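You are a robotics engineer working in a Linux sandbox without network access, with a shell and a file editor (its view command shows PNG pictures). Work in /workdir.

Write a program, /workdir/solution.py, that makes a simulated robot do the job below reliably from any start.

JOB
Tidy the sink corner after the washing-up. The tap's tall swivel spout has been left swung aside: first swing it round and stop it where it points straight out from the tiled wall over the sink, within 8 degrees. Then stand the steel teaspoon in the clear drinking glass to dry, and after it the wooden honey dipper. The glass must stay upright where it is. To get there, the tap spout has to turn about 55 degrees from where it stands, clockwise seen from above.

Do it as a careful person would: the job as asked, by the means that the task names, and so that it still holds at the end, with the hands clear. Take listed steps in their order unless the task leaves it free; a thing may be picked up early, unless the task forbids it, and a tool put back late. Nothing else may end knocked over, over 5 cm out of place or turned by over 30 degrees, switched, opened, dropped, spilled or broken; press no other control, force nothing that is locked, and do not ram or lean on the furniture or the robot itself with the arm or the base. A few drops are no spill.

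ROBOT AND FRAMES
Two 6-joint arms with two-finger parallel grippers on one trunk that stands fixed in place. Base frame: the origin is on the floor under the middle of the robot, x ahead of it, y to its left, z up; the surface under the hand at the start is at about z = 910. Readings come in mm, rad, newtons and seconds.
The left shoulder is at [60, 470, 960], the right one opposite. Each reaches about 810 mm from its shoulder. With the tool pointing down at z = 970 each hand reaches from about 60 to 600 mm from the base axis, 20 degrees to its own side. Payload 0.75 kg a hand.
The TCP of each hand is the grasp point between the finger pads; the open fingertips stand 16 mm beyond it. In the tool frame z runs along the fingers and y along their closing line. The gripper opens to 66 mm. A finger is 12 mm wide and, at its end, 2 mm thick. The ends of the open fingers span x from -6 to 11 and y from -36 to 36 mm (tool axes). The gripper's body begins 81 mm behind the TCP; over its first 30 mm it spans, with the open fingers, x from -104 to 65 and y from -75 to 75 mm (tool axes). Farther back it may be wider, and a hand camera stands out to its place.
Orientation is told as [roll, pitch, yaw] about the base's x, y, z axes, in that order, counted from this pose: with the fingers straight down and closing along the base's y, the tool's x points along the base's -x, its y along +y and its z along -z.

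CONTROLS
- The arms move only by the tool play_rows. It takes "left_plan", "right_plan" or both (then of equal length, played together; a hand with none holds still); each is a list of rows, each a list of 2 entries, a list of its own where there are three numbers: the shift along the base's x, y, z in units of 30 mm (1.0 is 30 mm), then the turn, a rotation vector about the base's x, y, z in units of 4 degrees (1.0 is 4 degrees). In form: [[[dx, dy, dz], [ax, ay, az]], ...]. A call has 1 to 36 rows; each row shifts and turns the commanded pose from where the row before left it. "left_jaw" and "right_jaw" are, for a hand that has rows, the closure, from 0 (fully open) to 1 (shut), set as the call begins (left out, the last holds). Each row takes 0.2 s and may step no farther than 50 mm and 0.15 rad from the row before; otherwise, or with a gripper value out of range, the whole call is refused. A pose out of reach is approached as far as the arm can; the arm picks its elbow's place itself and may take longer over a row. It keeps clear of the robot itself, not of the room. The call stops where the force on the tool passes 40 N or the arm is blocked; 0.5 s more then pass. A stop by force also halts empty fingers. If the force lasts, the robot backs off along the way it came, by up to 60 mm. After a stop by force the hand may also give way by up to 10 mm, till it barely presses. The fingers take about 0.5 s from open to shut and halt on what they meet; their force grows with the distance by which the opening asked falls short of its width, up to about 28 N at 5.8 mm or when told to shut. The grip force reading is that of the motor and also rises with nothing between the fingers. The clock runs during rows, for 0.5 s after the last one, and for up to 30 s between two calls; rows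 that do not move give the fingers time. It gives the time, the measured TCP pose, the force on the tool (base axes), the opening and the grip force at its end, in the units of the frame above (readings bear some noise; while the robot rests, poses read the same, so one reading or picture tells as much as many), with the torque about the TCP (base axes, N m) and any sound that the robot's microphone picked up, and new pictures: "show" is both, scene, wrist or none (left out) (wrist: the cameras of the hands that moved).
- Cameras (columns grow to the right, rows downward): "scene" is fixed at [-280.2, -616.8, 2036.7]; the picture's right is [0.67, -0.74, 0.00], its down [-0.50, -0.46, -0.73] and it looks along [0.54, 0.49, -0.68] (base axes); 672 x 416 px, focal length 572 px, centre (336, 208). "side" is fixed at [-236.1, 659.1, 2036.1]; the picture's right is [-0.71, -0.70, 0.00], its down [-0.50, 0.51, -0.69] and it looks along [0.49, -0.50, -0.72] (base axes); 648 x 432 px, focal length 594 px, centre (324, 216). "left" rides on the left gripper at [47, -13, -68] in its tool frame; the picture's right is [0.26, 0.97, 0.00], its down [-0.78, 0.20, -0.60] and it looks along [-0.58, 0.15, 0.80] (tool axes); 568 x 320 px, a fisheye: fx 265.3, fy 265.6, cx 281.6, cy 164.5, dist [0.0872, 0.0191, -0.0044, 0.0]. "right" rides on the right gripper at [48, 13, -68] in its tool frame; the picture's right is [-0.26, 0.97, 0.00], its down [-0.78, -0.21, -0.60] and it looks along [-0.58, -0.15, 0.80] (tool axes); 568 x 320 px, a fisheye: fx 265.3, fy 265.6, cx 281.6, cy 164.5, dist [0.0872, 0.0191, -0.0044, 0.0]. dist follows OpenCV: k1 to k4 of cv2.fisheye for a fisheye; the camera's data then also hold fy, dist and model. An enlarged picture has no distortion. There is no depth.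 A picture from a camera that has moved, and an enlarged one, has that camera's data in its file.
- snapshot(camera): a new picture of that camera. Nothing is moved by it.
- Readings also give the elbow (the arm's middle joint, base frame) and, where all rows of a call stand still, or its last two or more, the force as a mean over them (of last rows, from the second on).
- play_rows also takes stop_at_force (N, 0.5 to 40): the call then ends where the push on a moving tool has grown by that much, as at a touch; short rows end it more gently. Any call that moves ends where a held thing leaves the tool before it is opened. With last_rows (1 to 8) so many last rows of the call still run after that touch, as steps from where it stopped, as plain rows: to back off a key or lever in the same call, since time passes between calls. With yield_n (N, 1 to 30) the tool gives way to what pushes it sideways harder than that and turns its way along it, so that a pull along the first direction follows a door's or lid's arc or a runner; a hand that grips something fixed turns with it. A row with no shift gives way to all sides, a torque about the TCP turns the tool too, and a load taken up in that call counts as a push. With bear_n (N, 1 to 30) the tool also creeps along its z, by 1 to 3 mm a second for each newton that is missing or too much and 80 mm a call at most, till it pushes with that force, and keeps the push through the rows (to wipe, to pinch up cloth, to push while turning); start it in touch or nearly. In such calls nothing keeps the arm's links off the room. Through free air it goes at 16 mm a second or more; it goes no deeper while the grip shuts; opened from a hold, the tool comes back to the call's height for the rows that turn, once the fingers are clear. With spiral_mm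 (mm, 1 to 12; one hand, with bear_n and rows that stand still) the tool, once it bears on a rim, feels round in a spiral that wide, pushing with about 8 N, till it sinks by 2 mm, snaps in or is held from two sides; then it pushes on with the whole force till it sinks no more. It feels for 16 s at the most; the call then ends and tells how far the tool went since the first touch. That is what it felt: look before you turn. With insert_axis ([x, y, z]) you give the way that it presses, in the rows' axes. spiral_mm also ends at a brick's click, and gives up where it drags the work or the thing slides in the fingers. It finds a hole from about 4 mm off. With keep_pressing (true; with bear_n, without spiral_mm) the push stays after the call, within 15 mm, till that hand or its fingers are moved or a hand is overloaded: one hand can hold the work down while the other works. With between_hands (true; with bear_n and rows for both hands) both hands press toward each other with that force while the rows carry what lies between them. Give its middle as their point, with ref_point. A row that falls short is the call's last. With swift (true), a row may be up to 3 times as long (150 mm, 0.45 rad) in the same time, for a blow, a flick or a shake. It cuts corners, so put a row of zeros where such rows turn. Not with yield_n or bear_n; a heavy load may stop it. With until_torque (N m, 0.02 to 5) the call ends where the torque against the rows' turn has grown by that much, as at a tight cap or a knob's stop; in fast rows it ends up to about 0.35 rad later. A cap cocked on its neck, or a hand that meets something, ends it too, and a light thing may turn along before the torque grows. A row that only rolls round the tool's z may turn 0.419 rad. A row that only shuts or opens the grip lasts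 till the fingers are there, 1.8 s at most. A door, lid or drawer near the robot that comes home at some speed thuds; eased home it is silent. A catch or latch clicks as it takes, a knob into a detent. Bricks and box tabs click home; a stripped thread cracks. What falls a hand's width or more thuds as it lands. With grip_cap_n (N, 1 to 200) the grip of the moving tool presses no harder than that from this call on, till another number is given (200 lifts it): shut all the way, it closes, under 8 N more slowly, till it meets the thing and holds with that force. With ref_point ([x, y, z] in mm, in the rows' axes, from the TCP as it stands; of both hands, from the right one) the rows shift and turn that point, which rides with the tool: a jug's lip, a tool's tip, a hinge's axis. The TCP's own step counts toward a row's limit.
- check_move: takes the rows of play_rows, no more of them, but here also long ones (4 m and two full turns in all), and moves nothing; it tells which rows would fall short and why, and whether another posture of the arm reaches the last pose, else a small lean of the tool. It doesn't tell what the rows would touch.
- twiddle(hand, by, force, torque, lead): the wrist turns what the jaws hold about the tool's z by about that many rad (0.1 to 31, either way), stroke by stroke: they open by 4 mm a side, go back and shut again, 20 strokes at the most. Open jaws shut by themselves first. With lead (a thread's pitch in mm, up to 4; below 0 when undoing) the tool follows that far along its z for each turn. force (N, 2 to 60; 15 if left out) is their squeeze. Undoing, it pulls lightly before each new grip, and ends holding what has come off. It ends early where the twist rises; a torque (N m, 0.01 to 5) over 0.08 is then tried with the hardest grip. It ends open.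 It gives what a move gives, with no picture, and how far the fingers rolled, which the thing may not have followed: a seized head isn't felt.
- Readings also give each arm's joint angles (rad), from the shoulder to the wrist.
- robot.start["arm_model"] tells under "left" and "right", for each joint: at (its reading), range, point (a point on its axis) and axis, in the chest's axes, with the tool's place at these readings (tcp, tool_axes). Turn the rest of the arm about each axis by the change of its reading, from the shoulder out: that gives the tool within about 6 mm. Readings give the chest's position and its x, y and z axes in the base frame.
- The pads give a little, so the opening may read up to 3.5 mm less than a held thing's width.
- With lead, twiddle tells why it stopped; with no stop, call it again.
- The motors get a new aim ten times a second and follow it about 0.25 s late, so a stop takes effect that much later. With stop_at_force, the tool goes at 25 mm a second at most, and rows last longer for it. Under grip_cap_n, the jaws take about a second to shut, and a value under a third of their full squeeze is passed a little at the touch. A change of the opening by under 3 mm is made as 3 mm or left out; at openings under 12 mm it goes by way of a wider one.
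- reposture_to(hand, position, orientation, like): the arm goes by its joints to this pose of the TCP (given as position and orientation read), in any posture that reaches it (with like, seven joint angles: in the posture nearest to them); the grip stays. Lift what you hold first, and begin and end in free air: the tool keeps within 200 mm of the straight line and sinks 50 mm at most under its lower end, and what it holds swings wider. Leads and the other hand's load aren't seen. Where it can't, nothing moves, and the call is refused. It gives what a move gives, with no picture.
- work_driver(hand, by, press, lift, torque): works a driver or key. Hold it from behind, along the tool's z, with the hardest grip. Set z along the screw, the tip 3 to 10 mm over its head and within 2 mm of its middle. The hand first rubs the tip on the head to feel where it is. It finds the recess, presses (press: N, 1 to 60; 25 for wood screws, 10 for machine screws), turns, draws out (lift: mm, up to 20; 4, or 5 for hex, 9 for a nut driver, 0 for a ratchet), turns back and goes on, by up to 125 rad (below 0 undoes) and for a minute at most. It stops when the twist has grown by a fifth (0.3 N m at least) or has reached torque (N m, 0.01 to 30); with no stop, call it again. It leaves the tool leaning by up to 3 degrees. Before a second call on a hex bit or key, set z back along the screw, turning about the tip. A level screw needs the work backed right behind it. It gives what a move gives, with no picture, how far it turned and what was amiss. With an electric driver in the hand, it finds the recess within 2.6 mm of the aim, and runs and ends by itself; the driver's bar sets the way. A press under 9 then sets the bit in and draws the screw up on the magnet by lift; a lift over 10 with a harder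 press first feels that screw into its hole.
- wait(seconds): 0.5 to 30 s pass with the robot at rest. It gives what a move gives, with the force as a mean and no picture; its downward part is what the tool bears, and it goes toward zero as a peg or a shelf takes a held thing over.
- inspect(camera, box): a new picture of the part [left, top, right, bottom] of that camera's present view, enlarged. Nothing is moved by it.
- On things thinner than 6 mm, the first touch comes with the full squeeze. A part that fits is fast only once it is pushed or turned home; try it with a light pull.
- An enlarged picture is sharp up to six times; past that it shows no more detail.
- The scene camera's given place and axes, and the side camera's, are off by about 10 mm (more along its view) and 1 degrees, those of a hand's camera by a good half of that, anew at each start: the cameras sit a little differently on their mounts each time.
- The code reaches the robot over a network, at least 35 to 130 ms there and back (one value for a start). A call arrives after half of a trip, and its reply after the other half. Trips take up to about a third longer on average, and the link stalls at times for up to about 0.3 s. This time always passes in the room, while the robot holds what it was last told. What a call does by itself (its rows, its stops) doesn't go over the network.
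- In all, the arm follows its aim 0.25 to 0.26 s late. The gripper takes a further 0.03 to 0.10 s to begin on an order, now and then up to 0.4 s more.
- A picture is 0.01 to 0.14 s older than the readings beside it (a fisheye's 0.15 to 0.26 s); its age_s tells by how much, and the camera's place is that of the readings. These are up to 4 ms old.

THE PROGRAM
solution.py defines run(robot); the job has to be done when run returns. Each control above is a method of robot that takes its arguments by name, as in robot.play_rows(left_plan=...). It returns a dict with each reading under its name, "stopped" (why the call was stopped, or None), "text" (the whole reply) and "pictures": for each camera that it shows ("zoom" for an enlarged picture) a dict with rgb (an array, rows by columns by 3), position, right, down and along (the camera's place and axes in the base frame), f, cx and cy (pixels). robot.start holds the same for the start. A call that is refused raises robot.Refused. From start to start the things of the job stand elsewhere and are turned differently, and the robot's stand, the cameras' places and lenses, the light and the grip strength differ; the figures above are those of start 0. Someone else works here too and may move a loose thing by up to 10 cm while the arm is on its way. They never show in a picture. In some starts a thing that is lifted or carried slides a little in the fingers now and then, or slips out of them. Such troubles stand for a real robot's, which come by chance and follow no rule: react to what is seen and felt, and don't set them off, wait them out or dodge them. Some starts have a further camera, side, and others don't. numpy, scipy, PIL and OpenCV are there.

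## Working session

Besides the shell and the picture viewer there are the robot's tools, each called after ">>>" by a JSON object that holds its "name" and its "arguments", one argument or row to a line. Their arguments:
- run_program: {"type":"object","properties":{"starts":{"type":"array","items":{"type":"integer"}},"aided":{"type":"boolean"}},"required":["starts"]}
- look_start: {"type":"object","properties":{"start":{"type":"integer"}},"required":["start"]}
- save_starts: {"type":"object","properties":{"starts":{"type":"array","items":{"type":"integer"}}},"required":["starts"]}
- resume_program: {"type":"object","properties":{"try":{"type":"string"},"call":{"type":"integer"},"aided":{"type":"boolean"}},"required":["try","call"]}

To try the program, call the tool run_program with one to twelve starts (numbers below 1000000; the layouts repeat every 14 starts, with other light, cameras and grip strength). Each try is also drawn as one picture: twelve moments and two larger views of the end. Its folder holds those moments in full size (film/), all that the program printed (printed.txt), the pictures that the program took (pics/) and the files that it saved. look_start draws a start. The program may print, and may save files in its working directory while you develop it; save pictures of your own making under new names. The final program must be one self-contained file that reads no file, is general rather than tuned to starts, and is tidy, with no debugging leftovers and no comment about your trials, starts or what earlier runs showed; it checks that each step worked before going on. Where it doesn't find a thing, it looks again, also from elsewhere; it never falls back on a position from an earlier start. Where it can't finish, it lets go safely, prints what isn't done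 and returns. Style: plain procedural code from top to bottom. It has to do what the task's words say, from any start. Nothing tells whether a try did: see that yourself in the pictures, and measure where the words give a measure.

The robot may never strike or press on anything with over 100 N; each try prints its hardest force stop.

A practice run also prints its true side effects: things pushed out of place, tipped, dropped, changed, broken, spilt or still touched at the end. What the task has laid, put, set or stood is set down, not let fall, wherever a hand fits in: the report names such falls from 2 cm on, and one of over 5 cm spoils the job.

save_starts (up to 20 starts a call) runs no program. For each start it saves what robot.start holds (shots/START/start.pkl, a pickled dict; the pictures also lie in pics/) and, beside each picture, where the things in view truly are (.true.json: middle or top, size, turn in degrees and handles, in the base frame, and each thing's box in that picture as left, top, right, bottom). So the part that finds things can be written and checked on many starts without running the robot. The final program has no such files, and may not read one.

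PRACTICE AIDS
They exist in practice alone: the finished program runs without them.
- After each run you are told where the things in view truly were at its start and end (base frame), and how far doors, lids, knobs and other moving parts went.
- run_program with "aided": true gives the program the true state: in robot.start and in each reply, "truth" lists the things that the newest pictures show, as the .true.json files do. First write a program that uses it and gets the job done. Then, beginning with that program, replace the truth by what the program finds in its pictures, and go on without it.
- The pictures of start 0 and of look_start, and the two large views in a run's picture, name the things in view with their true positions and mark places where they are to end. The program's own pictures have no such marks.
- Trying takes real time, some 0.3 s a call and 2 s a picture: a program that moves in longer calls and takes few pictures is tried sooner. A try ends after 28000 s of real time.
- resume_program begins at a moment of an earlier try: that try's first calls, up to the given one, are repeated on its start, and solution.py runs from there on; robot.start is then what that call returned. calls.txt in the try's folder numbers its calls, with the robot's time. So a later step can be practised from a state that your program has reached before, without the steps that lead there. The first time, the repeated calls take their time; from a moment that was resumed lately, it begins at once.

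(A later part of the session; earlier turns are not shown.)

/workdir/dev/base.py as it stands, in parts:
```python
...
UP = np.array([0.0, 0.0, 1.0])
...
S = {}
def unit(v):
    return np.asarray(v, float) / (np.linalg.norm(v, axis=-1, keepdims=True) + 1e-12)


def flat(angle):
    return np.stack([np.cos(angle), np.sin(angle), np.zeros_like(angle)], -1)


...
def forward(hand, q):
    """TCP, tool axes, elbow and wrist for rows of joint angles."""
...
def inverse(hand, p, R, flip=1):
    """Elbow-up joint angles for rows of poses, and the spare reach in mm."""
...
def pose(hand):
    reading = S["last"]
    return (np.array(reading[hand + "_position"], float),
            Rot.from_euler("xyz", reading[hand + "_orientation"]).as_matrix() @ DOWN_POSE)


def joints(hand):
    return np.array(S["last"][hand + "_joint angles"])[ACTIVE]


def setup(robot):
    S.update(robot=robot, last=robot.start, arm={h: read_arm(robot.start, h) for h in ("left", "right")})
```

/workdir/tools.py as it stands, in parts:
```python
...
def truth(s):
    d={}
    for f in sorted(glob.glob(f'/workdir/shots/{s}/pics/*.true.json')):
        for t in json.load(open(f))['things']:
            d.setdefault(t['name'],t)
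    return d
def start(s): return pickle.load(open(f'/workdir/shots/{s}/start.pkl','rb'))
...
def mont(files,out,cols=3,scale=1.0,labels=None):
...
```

View /workdir/pics/m.png

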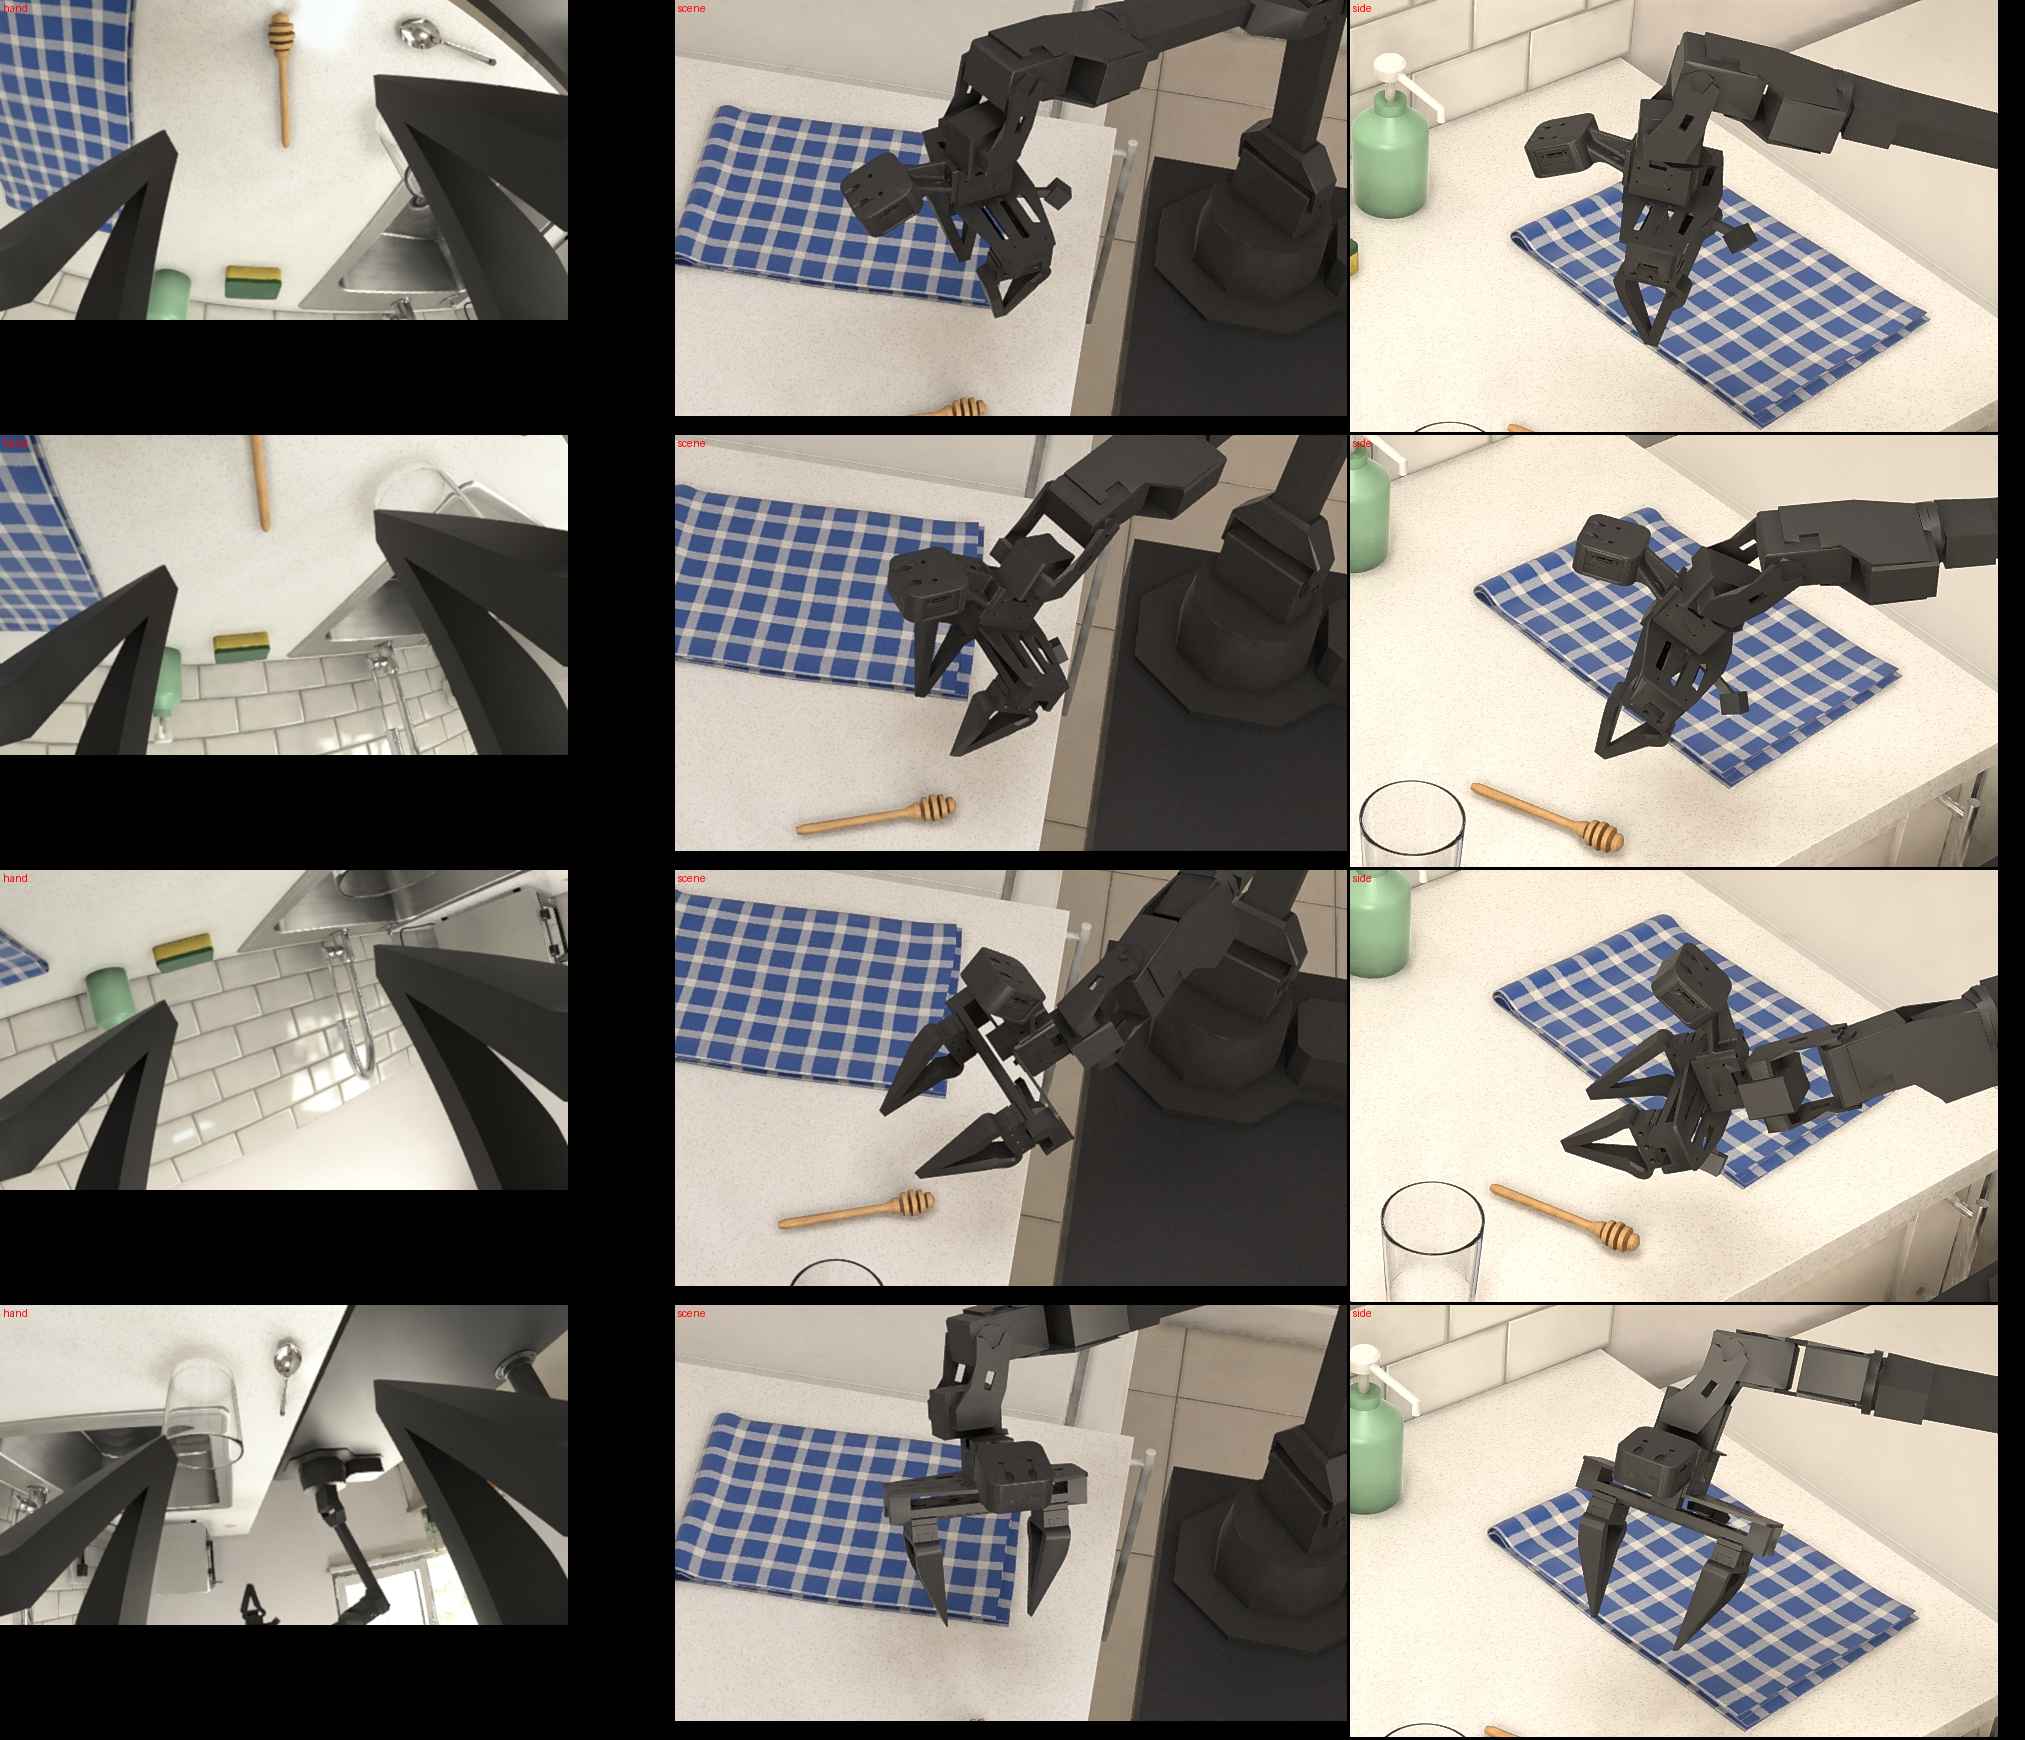

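```bash
cd /workdir; cat > dev/t_hull.py <<'E'
import sys; sys.path[:0]=['/workdir','/workdir/dev']
from base import *; from tools import *
from scipy.optimize import minimize
from scipy import ndimage as ni
class R: start=start(1)
setup(R)
def project(c, p):
    d = np.asarray(p, float) - c["position"]
    return np.stack([c["cx"] + c["f"] * (d @ c["right"]) / (d @ c["along"]), c["cy"] + c["f"] * (d @ c["down"]) / (d @ c["along"])], -1)
L=pickle.load(open('runs/004_start1/log.pkl','rb'))
L=[l for l in L if l['pic'] is not None and l['tag'] in('scene','side')]
def balls(w):
    B=[(0,0,-110,32),(0,0,-140,35),(0,0,-172,35),(0,0,-200,35),(52,13,-76,17),(-80,0,-122,33),(-45,0,-140,20)]
    for s in(-1,1):
        B+=[(0,s*55,-96,27),(0,s*28,-102,30),(2,s*(w/2+1),10,7),(2,s*(w/2+3),-8,11),(0,s*(w/2+6),-30,17),(0,s*(w/2+9),-55,24),(0,s*(w/2+12),-78,22)]
    return np.array(B,float)
out=[]
for l in L[:12]:
    S['last']=l['last']; p,Rm=pose('right'); c=l['pic']
    g=c['rgb'].max(2); m=(g<95)&(c['rgb'].max(2).astype(int)-c['rgb'].min(2)<25)
    B=balls(66); P=B[:,:3]@Rm.T+p; uv=project(c,P); r=B[:,3]*c['f']/((P-c['position'])@c['along'])
    dt=ni.distance_transform_edt(m)-ni.distance_transform_edt(~m)
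    best=max(((np.minimum(ni.map_coordinates(dt,(uv+[a,b])[:,::-1].T,order=1,mode='nearest'),r*0.3).sum(),a,b) for a in range(-45,46,2) for b in range(-45,46,2)))
    im=np.clip(255*(c['rgb']/255.)**0.6,0,255).astype(np.uint8).copy()
    for (u,v),rr in zip(uv+best[1:],r): cv2.circle(im,(int(u),int(v)),int(rr),(255,60,0),1)
    u,v=(uv.mean(0)+best[1:]).astype(int)
    im=np.pad(im,((200,200),(200,200),(0,0)))[v+30:v+370,u+30:u+370]
    out.append(im); print(l['tag'],best[1:])
mont(out,'pics/m.png',4,1.2)
E
python3 dev/t_hull.py
```

```text
scene (-25, -15)
side (5, -7)
scene (-19, 11)
side (9, 15)
scene (-17, 1)
side (-7, 21)
scene (-29, 1)
side (-7, -3)
scene (-37, -11)
side (-13, -7)
scene (-23, -7)
side (5, -11)
```

View /workdir/pics/m.png

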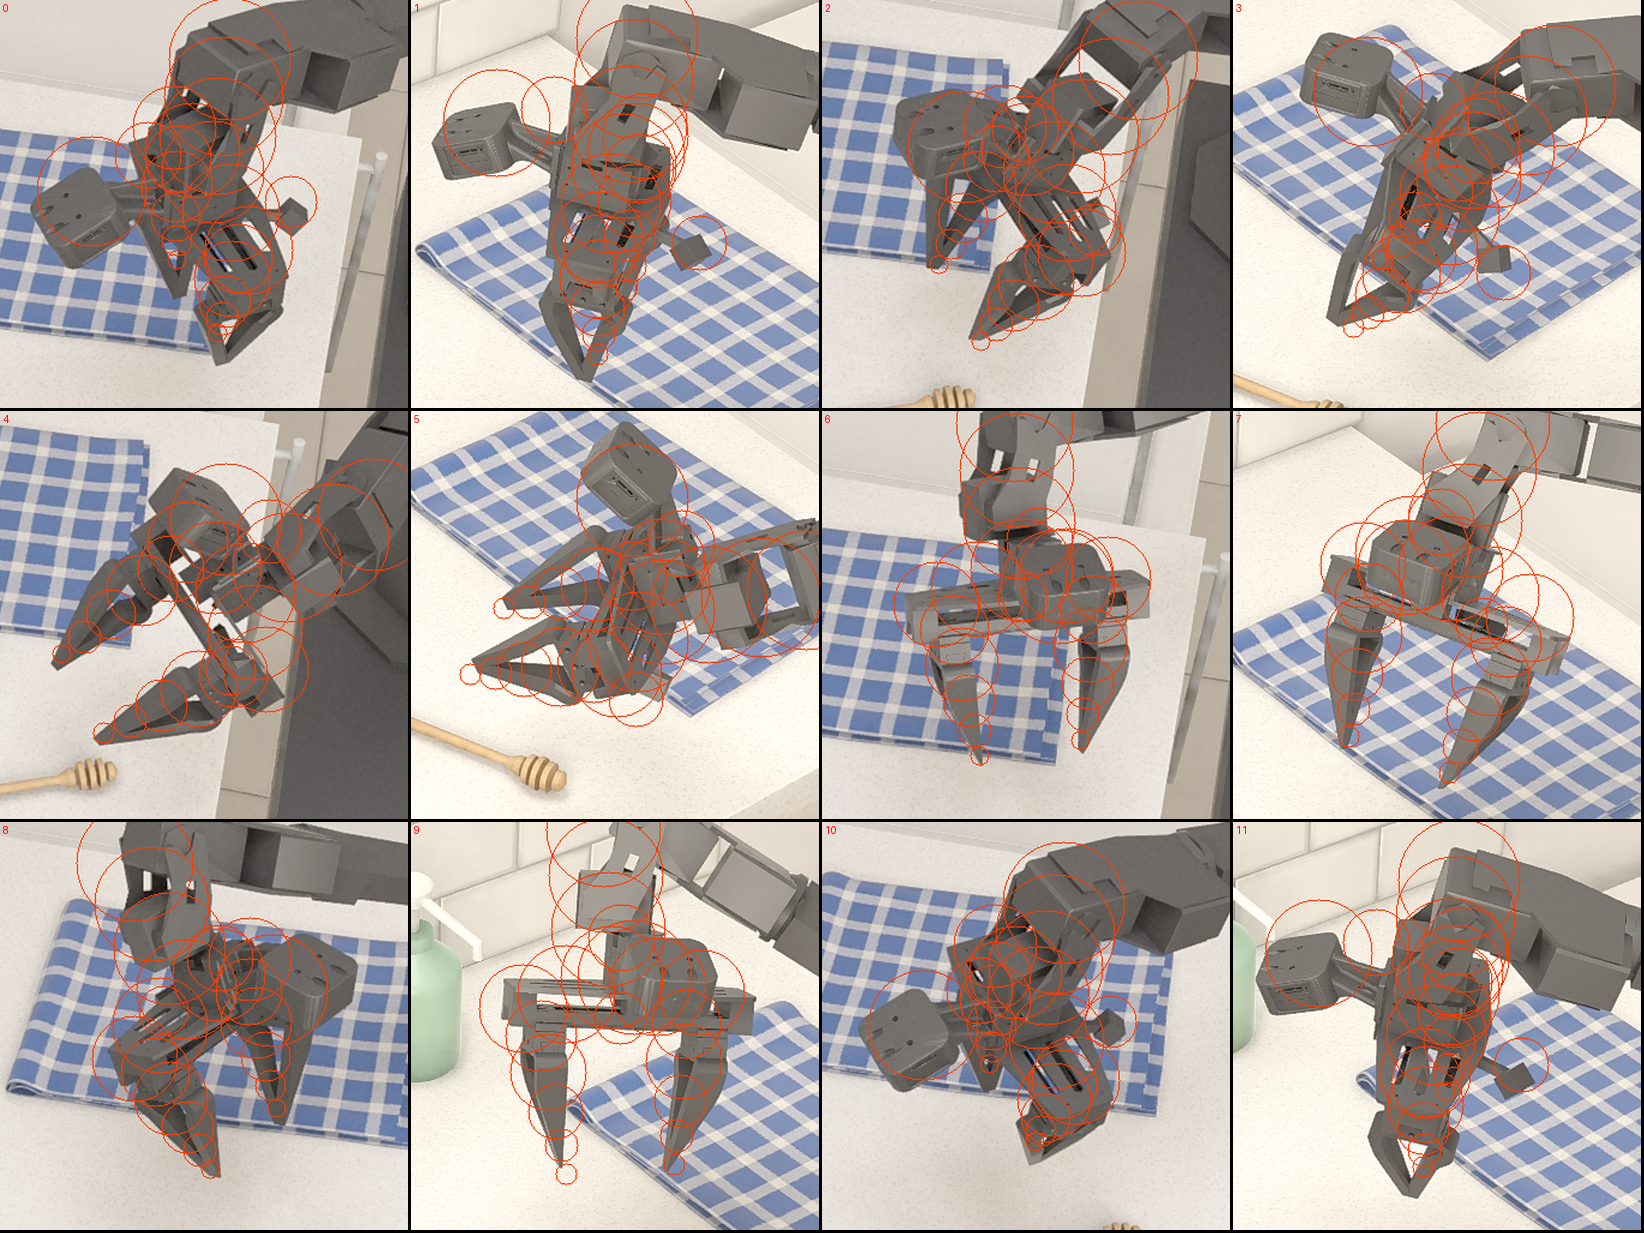

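```bash
cd /workdir; cat > dev/vis0.py <<'E'
import numpy as np, cv2
from base import *

def project(cam, p):
    d = np.asarray(p, float) - cam["position"]
    x, y, z = d @ cam["right"], d @ cam["down"], d @ cam["along"]
    if cam.get("model") == "fisheye":
        r = np.hypot(x, y) + 1e-9
        t = np.arctan2(r, z)
        k = t * (1 + sum(c * t ** (2 * i + 2) for i, c in enumerate(cam["dist"]))) / r
    else:
        k = 1 / np.maximum(z, 1.0)
    return np.stack([cam["cx"] + cam["f"] * k * x, cam["cy"] + cam.get("fy", cam["f"]) * k * y], -1)

def sample(image, uv):
    flat_uv = uv.reshape(-1, 2).astype(np.float32)
    n = len(flat_uv)
    grid = np.pad(flat_uv, ((0, -n % 1024), (0, 0))).reshape(-1, 1024, 2)
    out = cv2.remap(image, grid, None, cv2.INTER_LINEAR, borderMode=cv2.BORDER_CONSTANT)
    return out.reshape(-1, *image.shape[2:])[:n].reshape(*uv.shape[:-1], *image.shape[2:])

def edge_field(cam, sigma=1.0):
    g = np.log(cv2.GaussianBlur(cam["rgb"].astype(np.float32).mean(2), (0, 0), sigma) + 20)
    gx, gy = cv2.Sobel(g, -1, 1, 0), cv2.Sobel(g, -1, 0, 1)
    power = gx * gx + gy * gy
    norm = power + 9 * np.median(power) + 1e-4
    return np.dstack([(gx * gx - gy * gy) / norm, 2 * gx * gy / norm])

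def outline(cam, spine, radius):
    along = np.gradient(spine, axis=-2)
    side = unit(np.cross(along, spine - cam["position"])) * np.asarray(radius)[..., None]
    return np.stack([spine + side, spine - side], -3)

def support(cam, field, curves):
    uv = project(cam, curves)
    t = unit(np.gradient(uv, axis=-2))
    J = sample(field, uv)
    return J[..., 0] * (t[..., 1] ** 2 - t[..., 0] ** 2) - J[..., 1] * 2 * t[..., 0] * t[..., 1]

def load(path):
    import json
    from PIL import Image
    c = json.load(open(path + ".json"))
    c = {k: (np.array(v) if isinstance(v, list) else v) for k, v in c.items()}
    c["rgb"] = np.array(Image.open(path + ".png").convert("RGB"))
    return c

def draw(cam, curves, scale=1, im=None, col=(255,0,0)):
    if im is None: im = cv2.resize(cam["rgb"], None, fx=scale, fy=scale, interpolation=cv2.INTER_CUBIC)
    for u, v in ((project(cam, curves).reshape(-1, 2) + .5) * scale - .5):
        if abs(u)<1e4 and abs(v)<1e4: cv2.circle(im, (int(round(u)), int(round(v))), 1, col, -1)
    return im
E
cat > dev/t_tap.py <<'E'
import sys; sys.path[:0]=['/workdir','/workdir/dev']
from vis0 import *; from tools import *
from scipy.optimize import differential_evolution as de
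np.set_printoptions(precision=1,suppress=True,linewidth=200)
cams=[load('runs/003_start1/pics/002_zoom'),load('runs/003_start1/pics/005_zoom')]
F=[edge_field(c) for c in cams]
def spine(off,zc,R,ze,ang=55):
    o=flat(np.radians(180+ang)); b=np.array([778,345,0.])+off
    t=np.linspace(0,np.pi,30)[:,None]
    return np.vstack([b+UP*np.linspace(1005,zc,14,endpoint=False)[:,None], b+o*R*(1-np.cos(t))+UP*(zc+R*np.sin(t)), b+2*R*o+UP*np.linspace(zc,ze,5)[1:,None]])
def f(x):
    return -sum(support(c,Fi,outline(c,spine(np.r_[x[3+2*i:5+2*i],0],x[0],x[1],x[0]-15),x[2])).mean() for i,(c,Fi) in enumerate(zip(cams,F)))
r=de(f,[(1130,1230),(90,100),(9,14)]+[(-40,40)]*4,seed=0,maxiter=150,popsize=15,tol=1e-4)
x=r.x;print(x,r.fun)
mont([draw(c,outline(c,spine(np.r_[x[3+2*i:5+2*i],0],x[0],x[1],1130),x[2]),2) for i,c in enumerate(cams)],'pics/m.png',2,0.8)
E
python3 dev/t_tap.py
```

```text
[1135.2   98.2   10.    32.6    0.1   37.4   -4.7] -1.6361909316903054
```

View /workdir/pics/m.png

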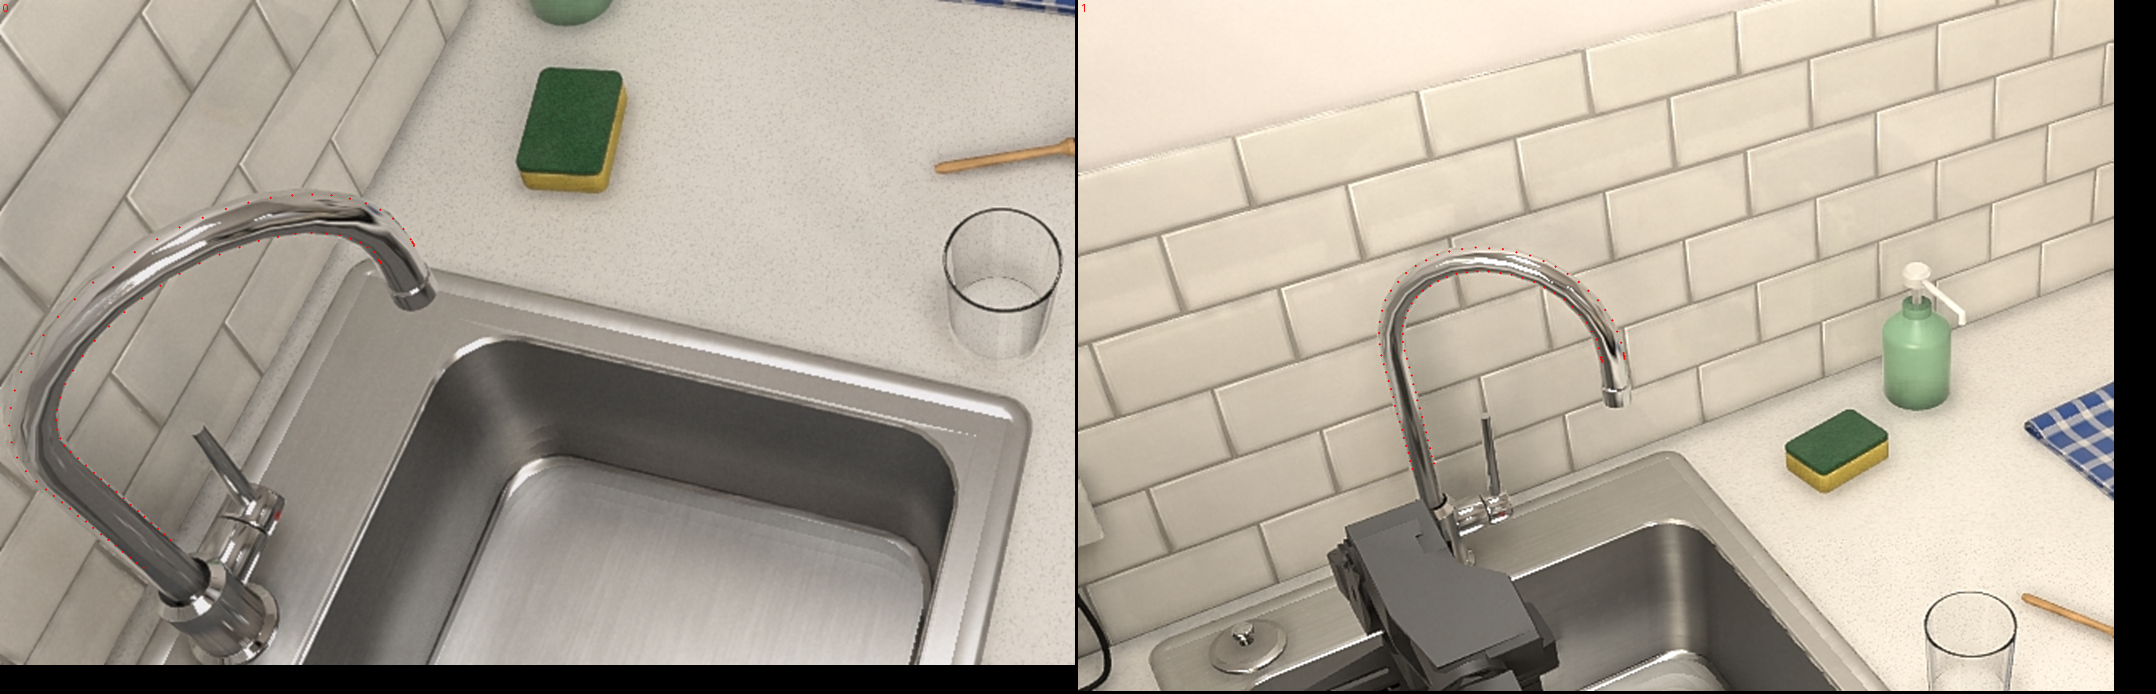

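```bash
cd /workdir; cat > dev/t_tap2.py <<'E'
import sys; sys.path[:0]=['/workdir','/workdir/dev']
from vis0 import *; from tools import *
from scipy.optimize import minimize
np.set_printoptions(precision=1,suppress=True,linewidth=200)
def spine(b,zc,R,drop,ang=55):
    o=flat(np.radians(180+ang)); b=np.asarray(b)[...,None,:]
    t=np.linspace(0,np.pi,30)[:,None]
    return b+np.vstack([UP*np.linspace(zc-130,zc,14,endpoint=False)[:,None], o*R*(1-np.cos(t))+UP*(zc+R*np.sin(t)), 2*R*o+UP*np.linspace(zc,zc-drop,5)[1:,None]])
A=[];B=[];ims=[];data=[]
g=np.mgrid[-70:71:2,-70:71:2].reshape(2,-1).T
for s in range(34):
    piv=np.array(truth(s)['tap spout']['pivot']);piv[2]=0
    for n in('scene','side'):
        c=start(s)['pictures'][n];F=edge_field(c,0.8)
        b=piv+np.c_[g,0*g[:,0]]
        sc=support(c,F,outline(c,spine(b,1175,95,30),11.5)).mean((1,2));k=sc.argmax()
        v=unit(piv+[-50,-70,1200]-c['position'])
        # true height offset h gives apparent shift -h*v_xy/v_z
        A+=[[1,0,-v[0]/v[2]],[0,1,-v[1]/v[2]]];B+=list(g[k]);data.append((c,F,b[k]))
A=np.array(A);B=np.array(B,float);x=np.linalg.lstsq(A,B,rcond=None)[0];print(x,(B-A@x).reshape(-1,2).std(0),abs(B-A@x).max())
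x=np.linalg.lstsq(A[:,2:],B,rcond=None)[0];print(x)
for R in (92,94,95,96,98):
  for r in (10,11,12):
    tot=0
    for c,F,b in data[::2]:
        gg=np.mgrid[-6:7:1.5,-6:7:1.5].reshape(2,-1).T
        tot+=support(c,F,outline(c,spine(b+np.c_[gg,0*gg[:,0]],1175+x[0]*0+95-R,R,30),r)).mean((1,2)).max()
    print(R,r,round(tot/34,3),end=' | ')
for c,F,b in data[:24:2]:
    im=draw(c,outline(c,spine(b,1175,95,30),11.5),3)
    u,v=(project(c,b+[-50,-70,1150])*3).astype(int)
    ims.append(np.pad(im,((400,400),(400,400),(0,0)))[v+150:v+650,u+150:u+650])
mont(ims,'pics/m.png',4,0.85)
E
python3 dev/t_tap2.py
```

```text
[ -0.1  -1.1 -10.5] [12.5 16.6] 46.210749798332216
[-10.7]
92 10 0.66 | 92 11 0.605 | 92 12 0.505 | 94 10 0.658 | 94 11 0.633 | 94 12 0.539 | 95 10 0.643 | 95 11 0.619 | 95 12 0.54 | 96 10 0.624 | 96 11 0.595 | 96 12 0.533 | 98 10 0.578 | 98 11 0.554 | 98 12 0.502 | 
```

View /workdir/pics/m.png

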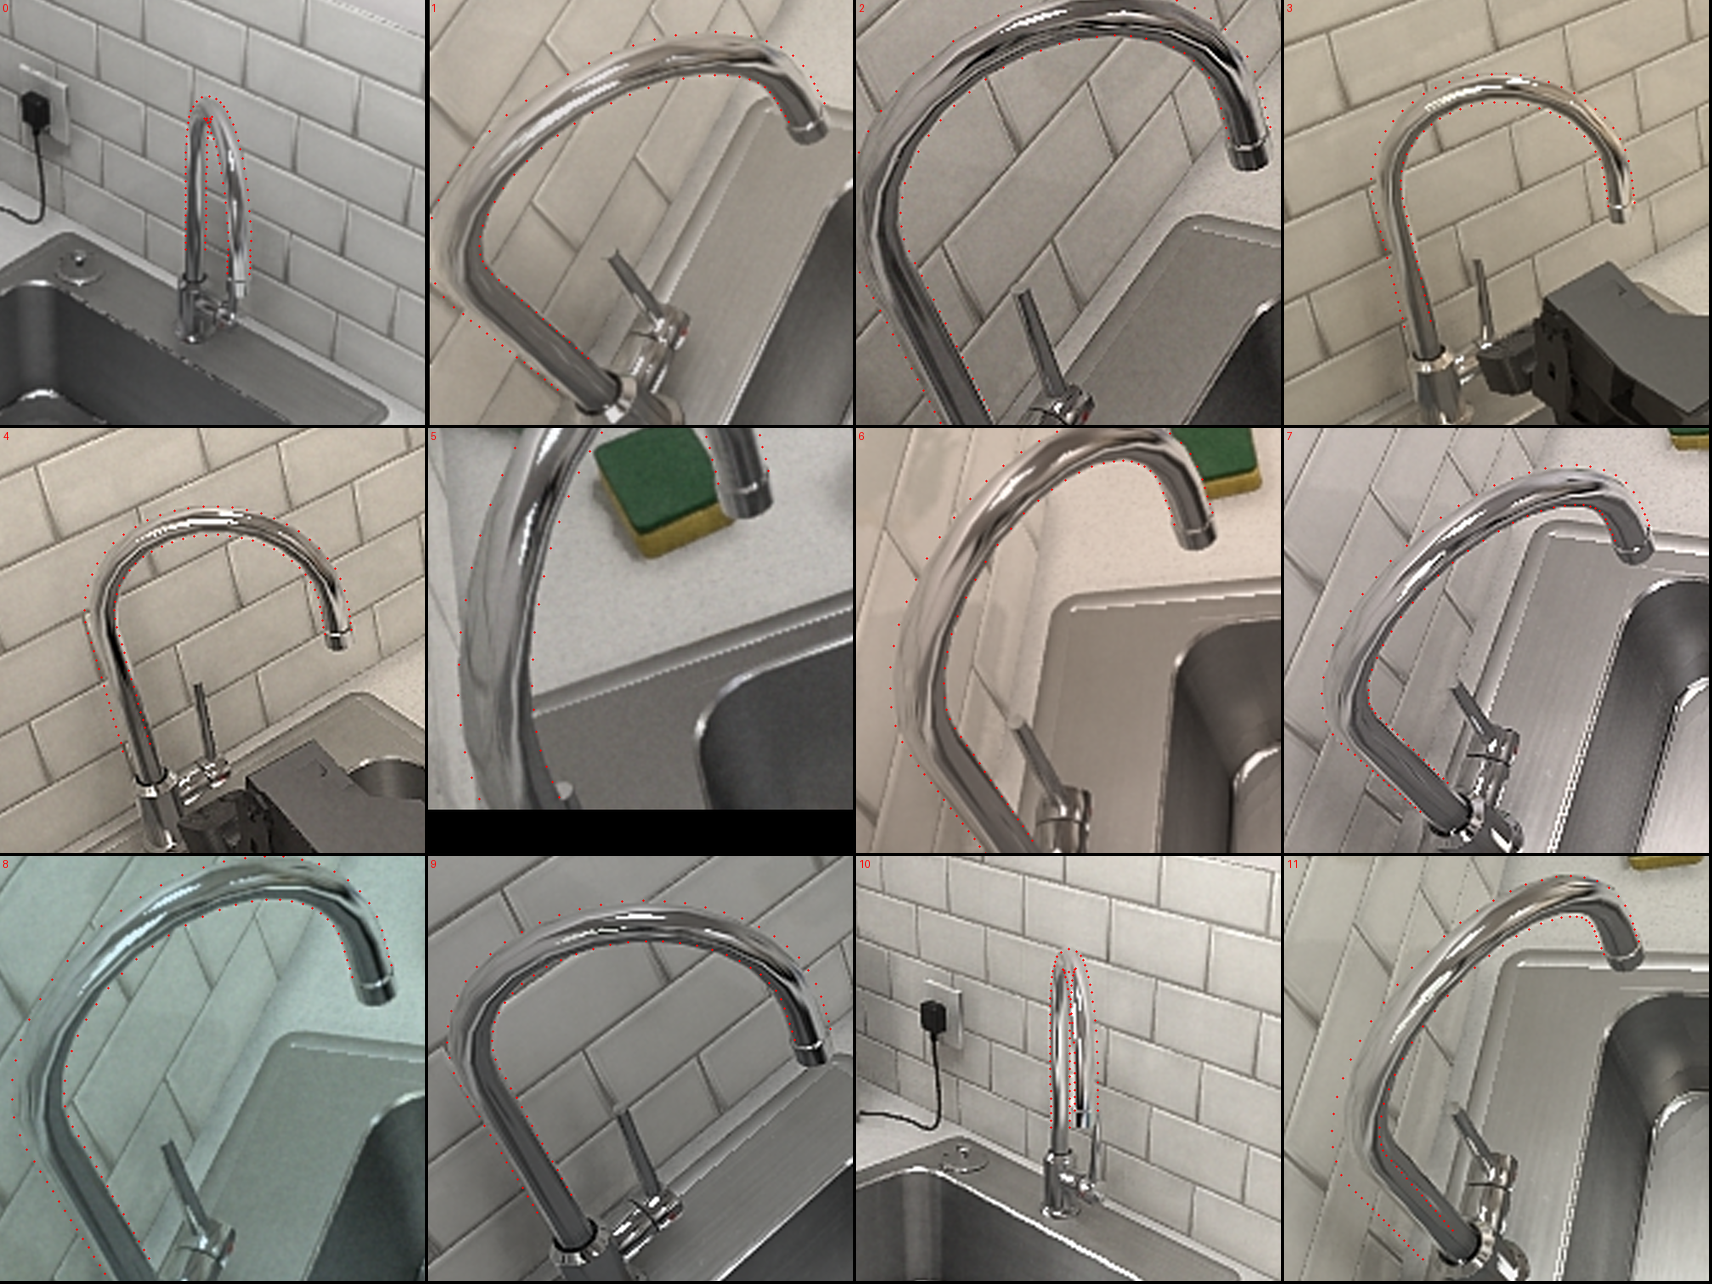

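```bash
cd /workdir; cat > dev/plan.py <<'E'

COUNTER = 910.0
LENGTH = 140.0
STUB = 20.0
GLASS_RADIUS, GLASS_HEIGHT, GLASS_FLOOR = 39.0, 92.0, 12.0
TAP_BEND, TAP_TUBE, TAP_FOOT, TAP_SHOULDER, TAP_GRIP, TAP_MOUTH = 95.0, 10.0, 95.0, 255.0, 236.0, 213.0
PICK_WIDTH = 40.0
OTHER = {"left": "right", "right": "left"}


def tap_spine(foot, swing):
    """Centre line of the spout, from its foot on the counter and the heading in which it points."""
    t = np.linspace(0, np.pi, 25)
    out = np.r_[np.zeros(12), TAP_BEND * (1 - np.cos(t)), np.full(4, 2 * TAP_BEND)]
    high = np.r_[np.linspace(TAP_FOOT + 10, TAP_SHOULDER, 13)[:-1], TAP_SHOULDER + TAP_BEND * np.sin(t),
                 np.linspace(TAP_SHOULDER, TAP_MOUTH, 5)[1:]]
    return np.asarray(foot)[..., None, :] + out[:, None] * flat(np.asarray(swing))[..., None, :] + high[:, None] * UP


def arm_balls(hand, q, width, load=None):
    """Spheres that cover the arm, the hand and its load; the first four are the fingertips."""
    p, R, elbow, wrist = forward(hand, q)
    y = width / 2
    balls = [(2, s * (y + dy), z, r) for dy, z, r in ((1, 10, 7), (3, -8, 12)) for s in (-1, 1)]
    balls += [(0, s * dy, z, r) for s in (-1, 1) for dy, z, r in
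              ((y + 6, -28, 19), (y + 9, -50, 27), (y + 12, -76, 22), (55, -96, 27), (28, -102, 30))]
    balls += [(0, 0, z, 36) for z in (-115, -145, -175, -200)]
    balls += [(52, 13 if hand == "right" else -13, -76, 17), (-82, 0, -110, 33), (-45, 0, -130, 20)]
    if load is not None:
        balls += [(*(load["grip"] + t * (load["tip"] - load["grip"])), r) for t, r in ((0.3, 6), (0.55, 8), (0.73, 14), (0.9, 14))]
    balls = np.array(balls, float)
    shoulder = S["arm"][hand]["point"][1]
    links = [wrist + t * (elbow - wrist) for t in np.linspace(0.15, 1, 6)] + [elbow + t * (shoulder - elbow) for t in (0.25, 0.5)]
    centres = np.concatenate([p[:, None] + balls[:, :3] @ R.transpose(0, 2, 1), np.stack(links, 1)], 1)
    return centres, np.r_[balls[:, 3], np.full(len(links), 38.0)]


def clearance(hand, q, width, load=None, touch=False, skip=()):
    """Least gap in mm between the arm and the room, for rows of joint angles."""
    centres, radii = arm_balls(hand, q, width, load)
    gap = centres[..., 2] - COUNTER
    if touch:
        gap[:, :8] += 30
    gap = np.minimum(gap, S["wall"] - centres @ flat(S["facing"]))
    for name, posts in S["posts"].items():
        for x, y, radius, top in () if name in skip else posts:
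            side, above = np.hypot(centres[..., 0] - x, centres[..., 1] - y) - radius, centres[..., 2] - top
            gap = np.minimum(gap, np.hypot(np.maximum(side, 0), np.maximum(above, 0)) + np.minimum(np.maximum(side, above), 0))
    others, sizes = arm_balls(OTHER[hand], joints(OTHER[hand]), 66)
    spheres = [] if "arm" in skip else list(zip(others[0], sizes + 10))
    if "tap" not in skip:
        spheres += [(point, TAP_TUBE + 15) for point in tap_spine(*S["tap"])[::2]]
    for point, size in spheres:
        gap = np.minimum(gap, np.linalg.norm(centres - point, axis=-1) - size)
    return (gap - radii).min(1)


def posture(hand, p, R):
    """Joint angles for rows of poses and a cost that is infinite where the arm has no room to correct."""
    q, spare = inverse(hand, p, R)
    limits = S["arm"][hand]["range"]
    room = np.minimum(q - limits[:, 0], limits[:, 1] - q).min(1)
    cost = shortfall(spare, 45, 12) + shortfall(room, 0.4, 0.1) + shortfall(q[:, 4], 0.55, 0.22)
    return q, cost + 0.15 * q[:, 3] ** 2


def shortfall(value, good, least):
    return np.where(value < least, np.inf, 2 * np.clip((good - value) / (good - least), 0, 1) ** 2)


def grip_axes(normal, along, tilt, side):
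    """Tool axes on a thing that points along, with the fingers tilted from its normal toward its tip."""
    c, s = np.cos(tilt)[..., None], np.sin(tilt)[..., None]
    z = c * normal + s * along
    x = np.asarray(side)[..., None] * (c * along - s * normal)
    return np.stack([x, np.cross(z, x), z], -1)


def grid(*axes):
    return [a.ravel() for a in np.meshgrid(*axes, indexing="ij")]


def within_reach(hand, p, R):
    """The points p, drawn level toward the shoulder where the arm would be stretched."""
    p = np.array(p, float, ndmin=2)
    inward = unit((S["arm"][hand]["point"][1] - p) * [1, 1, 0])
    return p + inward * np.clip(1.1 * (20 - inverse(hand, p, R)[1]), 0, 40)[:, None]


def pick_poses(point, heading, tilt, side, roll):
    along = flat(np.broadcast_to(heading, tilt.shape))
    normal = -np.cos(roll)[:, None] * UP + np.sin(roll)[:, None] * np.cross(UP, along)
    R = grip_axes(normal, along, tilt, side)
    return point - 16 * R[:, :, 2] + (5 * np.abs(np.sin(tilt)) + 6 * np.abs(np.sin(roll)))[:, None] * UP, R


def pick_costs(hand, p, R, name):
    q, cost = posture(hand, p, R)
    above, cost_above = posture(hand, within_reach(hand, p + 70 * UP, R), R)
    cost = cost + np.where(np.isfinite(cost_above) & (np.abs(above - q).max(1) < 1), 0, np.inf)
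    gap = clearance(hand, q, PICK_WIDTH, touch=True, skip=(name, "arm"))
    return q, cost + 1.5 * shortfall(gap, 28, 9)


def held_shape(tilt, side, stub=STUB):
    """Grip point and tip of the held thing, in the tool's frame."""
    along = np.array([side * np.cos(tilt), 0, np.sin(tilt)])
    normal = np.array([-side * np.sin(tilt), 0, np.cos(tilt)])
    grip = np.array([0, 0, 12 + 5 * abs(np.tan(tilt))])
    return {"grip": grip, "tip": grip + (LENGTH - stub) * along - 6 * normal, "tilt": tilt, "side": side}


def stand_poses(glass, load, heading, lean, aside=0.0):
    """Tool axes, and the TCP with the tip over the rim and on the floor of the glass."""
    ahead = flat(heading)
    c, s = np.cos(lean)[:, None], np.sin(lean)[:, None]
    R = grip_axes(c * ahead - s * UP, -c * UP - s * ahead, np.full(len(lean), load["tilt"]), np.full(len(lean), load["side"]))
    tip = R @ load["tip"]
    over = glass + (GLASS_HEIGHT + 22) * UP - tip
    low = glass + (GLASS_FLOOR + 3) * UP - 36 * s / c * ahead + aside - tip
    return R, over, low


def stand_costs(hand, glass, load):
    out = glass - S["arm"][hand]["point"][1]
    off, lean = grid(np.radians(np.arange(-80, 81, 8.0)), np.radians(np.arange(-12, 25, 6.0)))
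    heading = np.arctan2(out[1], out[0]) + off
    R, over, low = stand_poses(glass, load, heading, lean)
    q_over, cost_over = posture(hand, over, R)
    q_low, cost_low = posture(hand, low, R)
    cost = np.maximum(cost_over, cost_low) + np.where(np.abs(q_over - q_low).max(1) < 1.1, 0, np.inf)
    cost += ((lean - np.radians(18)) / np.radians(22)) ** 2 + 0.3 * off ** 2
    fine = np.isfinite(cost)
    if fine.any():
        cost[fine] += 1.5 * shortfall(clearance(hand, q_low[fine], 30, skip=("arm", load["name"])), 24, 8)
    return heading, lean, q_over, cost


def plan_direct(thing, glass):
    """The cheapest way to take the thing by its handle and stand it in the glass, or None."""
    point = thing["end"] + STUB * flat(thing["heading"])
    tilt, side, roll = grid(np.radians(np.arange(-10, 36, 5.0)), [-1.0, 1.0], [0.0])
    best = None
    for hand in OTHER:
        p, R = pick_poses(point, thing["heading"], tilt, side, roll)
        q, cost = pick_costs(hand, p, R, thing["name"])
        cost += ((tilt - np.radians(15)) / np.radians(25)) ** 2
        for k in np.flatnonzero(np.isfinite(cost)):
            load = dict(held_shape(tilt[k], side[k]), name=thing["name"])
            heading, lean, q_over, more = stand_costs(hand, glass, load)
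            more = more + 0.1 * np.abs(q_over - q[k]).sum(1)
            j = np.argmin(more)
            if np.isfinite(more[j]) and (best is None or cost[k] + more[j] < best["cost"]):
                best = {"cost": cost[k] + more[j], "hand": hand, "tilt": tilt[k], "side": side[k], "roll": 0.0, "stub": STUB,
                        "heading": heading[j], "lean": lean[j], "q": q[k], "q2": q_over[j]}
    return best
E
cat > dev/t_plan.py <<'E'
import sys,time; sys.path[:0]=['/workdir','/workdir/dev']
from base import *; from tools import *
exec(open('/workdir/dev/plan.py').read())
np.set_printoptions(precision=2,suppress=True,linewidth=200)
def world(s):
    class R: start=start(s)
    setup(R); T=truth(s); y0=T['tap spout']['pivot'][1]
    g=np.array(T['tumbler']['centre']);g[2]=910
    S.update(wall=830.,facing=np.array(0.),tap=(np.array([778,y0,910.]),np.pi),posts={'glass':[(g[0],g[1],40,1002)],'by':[(768,y0-540,36,1075),(735,y0-540,25,1075),(708,y0-400,50,942)]})
    th={}
    for n in('teaspoon','honey dipper'):
        h=np.radians(T[n]['yaw']);c=np.array(T[n]['centre']);c[2]=910
        th[n]=dict(name=n,heading=h,end=c-70*flat(h))
        S['posts'][n]=[(*(c+t*flat(h))[:2],14,934) for t in(-55,-20,20,55)]
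    return g,th
if __name__=='__main__':
  for s in range(14):
    g,th=world(s)
    for n,t in th.items():
        t0=time.time();b=plan_direct(t,g)
        print(s,n,None if b is None else (b['hand'],round(b['cost'],1),round(np.degrees(b['tilt'])),int(b['side']),round(np.degrees(b['heading'])),round(np.degrees(b['lean'])),b['q'][3:],b['q2'][3:]),round(time.time()-t0,1))
        del S['posts'][n]
E
python3 dev/t_plan.py | sed 's/np.float64//g; s/array//g'
```

```text
0 teaspoon ('right', (1.3), 10, 1, 70, 24, ([-0.03,  1.55, -0.18]), ([ 0.61,  0.82, -0.77])) 0.1
0 honey dipper ('right', (0.5), 15, 1, 30, 24, ([0.08, 1.68, 0.3 ]), ([-0.36,  0.86,  0.47])) 0.1
1 teaspoon ('left', (0.6), 15, -1, -40, 24, ([ 0.11,  0.9 , -0.41]), ([-0.36,  0.85, -2.67])) 0.1
1 honey dipper ('right', (1.1), 10, 1, 35, 24, ([0.07, 1.67, 0.39]), ([-0.58,  0.87,  0.71])) 0.0
2 teaspoon ('right', (0.7), 15, -1, 84, 24, ([-0.04,  0.81,  0.14]), ([0.35, 0.87, 2.68])) 0.1
2 honey dipper ('right', (1.4), 0, -1, 100, 24, ([0.  , 1.52, 2.36]), ([1.02, 0.79, 1.94])) 0.1
3 teaspoon ('right', (1.2), 10, -1, 21, 6, ([ 0.02,  1.04, -0.1 ]), ([-0.99,  0.66, -2.09])) 0.0
3 honey dipper ('right', (1.0), 10, -1, 69, 6, ([-0.17,  1.5 ,  1.78]), ([0.99, 0.66, 2.09])) 0.0
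4 teaspoon ('right', (1.9), 5, -1, 66, 0, ([-0.05,  1.16,  0.6 ]), ([1.38, 0.59, 1.75])) 0.0
4 honey dipper ('right', (2.7), 25, -1, 58, -6, ([-0.39,  1.28,  1.1 ]), ([0.68, 0.61, 2.43])) 0.0
5 teaspoon ('right', (1.1), 10, -1, 68, 6, ([-0.18,  1.24,  1.88]), ([0.99, 0.66, 2.09])) 0.1
5 honey dipper ('right', (1.8), -5, -1, 20, 18, ([-0.05,  1.43, -2.6 ]), ([-1.04,  0.62, -2.06])) 0.0
6 teaspoon ('left', (1.3), 5, -1, -19, 6, ([ 0.08,  1.44, -1.16]), ([-1.16,  0.61, -1.94])) 0.1
6 honey dipper ('right', (1.4), 5, -1, 67, 6, ([-0.05,  1.16,  0.57]), ([1.14, 0.62, 1.96])) 0.1
7 teaspoon ('right', (0.5), 15, 1, 35, 24, ([0.24, 1.46, 1.1 ]), ([-0.34,  0.9 ,  0.44])) 0.1
7 honey dipper None 0.0
8 teaspoon ('right', (0.6), 20, 1, 56, 18, ([-0.36,  1.12, -1.78]), ([ 0.18,  0.87, -0.23])) 0.1
8 honey dipper ('right', (0.7), 20, 1, 40, 18, ([0.19, 0.73, 2.65]), ([-0.18,  0.87,  0.23])) 0.1
9 teaspoon ('right', (1.2), 0, -1, 14, 18, ([ 0.  ,  1.51, -2.45]), ([-1.05,  0.81, -2.  ])) 0.0
9 honey dipper ('right', (0.8), 10, -1, 62, 18, ([-0.17,  1.19,  1.22]), ([0.48, 0.74, 2.6 ])) 0.1
10 teaspoon ('right', (0.6), 15, 1, 50, 24, ([-0.28,  1.02, -1.84]), ([ 0.18,  0.85, -0.23])) 0.1
10 honey dipper None 0.0
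11 teaspoon ('right', (0.5), 15, 1, 52, 24, ([0.13, 1.72, 0.52]), ([-0.17,  0.88,  0.22])) 0.1
11 honey dipper ('right', (5.6), -10, 1, 124, 6, ([ 0.04,  1.45, -0.21]), ([ 1.65,  1.46, -1.7 ])) 0.0
12 teaspoon ('right', (0.9), 5, -1, 24, 12, ([ 0.06,  1.53, -2.4 ]), ([-0.95,  0.67, -2.13])) 0.0
12 honey dipper ('right', (1.1), 5, -1, 24, 12, ([ 0.02,  1.26, -0.17]), ([-0.95,  0.67, -2.13])) 0.0
13 teaspoon ('left', (1.0), 5, -1, -14, 12, ([ 0.09,  1.34, -1.28]), ([-0.95,  0.67, -2.13])) 0.1
13 honey dipper ('right', (3.1), 15, -1, 29, -6, ([ 0.26,  1.47, -1.4 ]), ([-0.97,  0.47, -2.16])) 0.0
```

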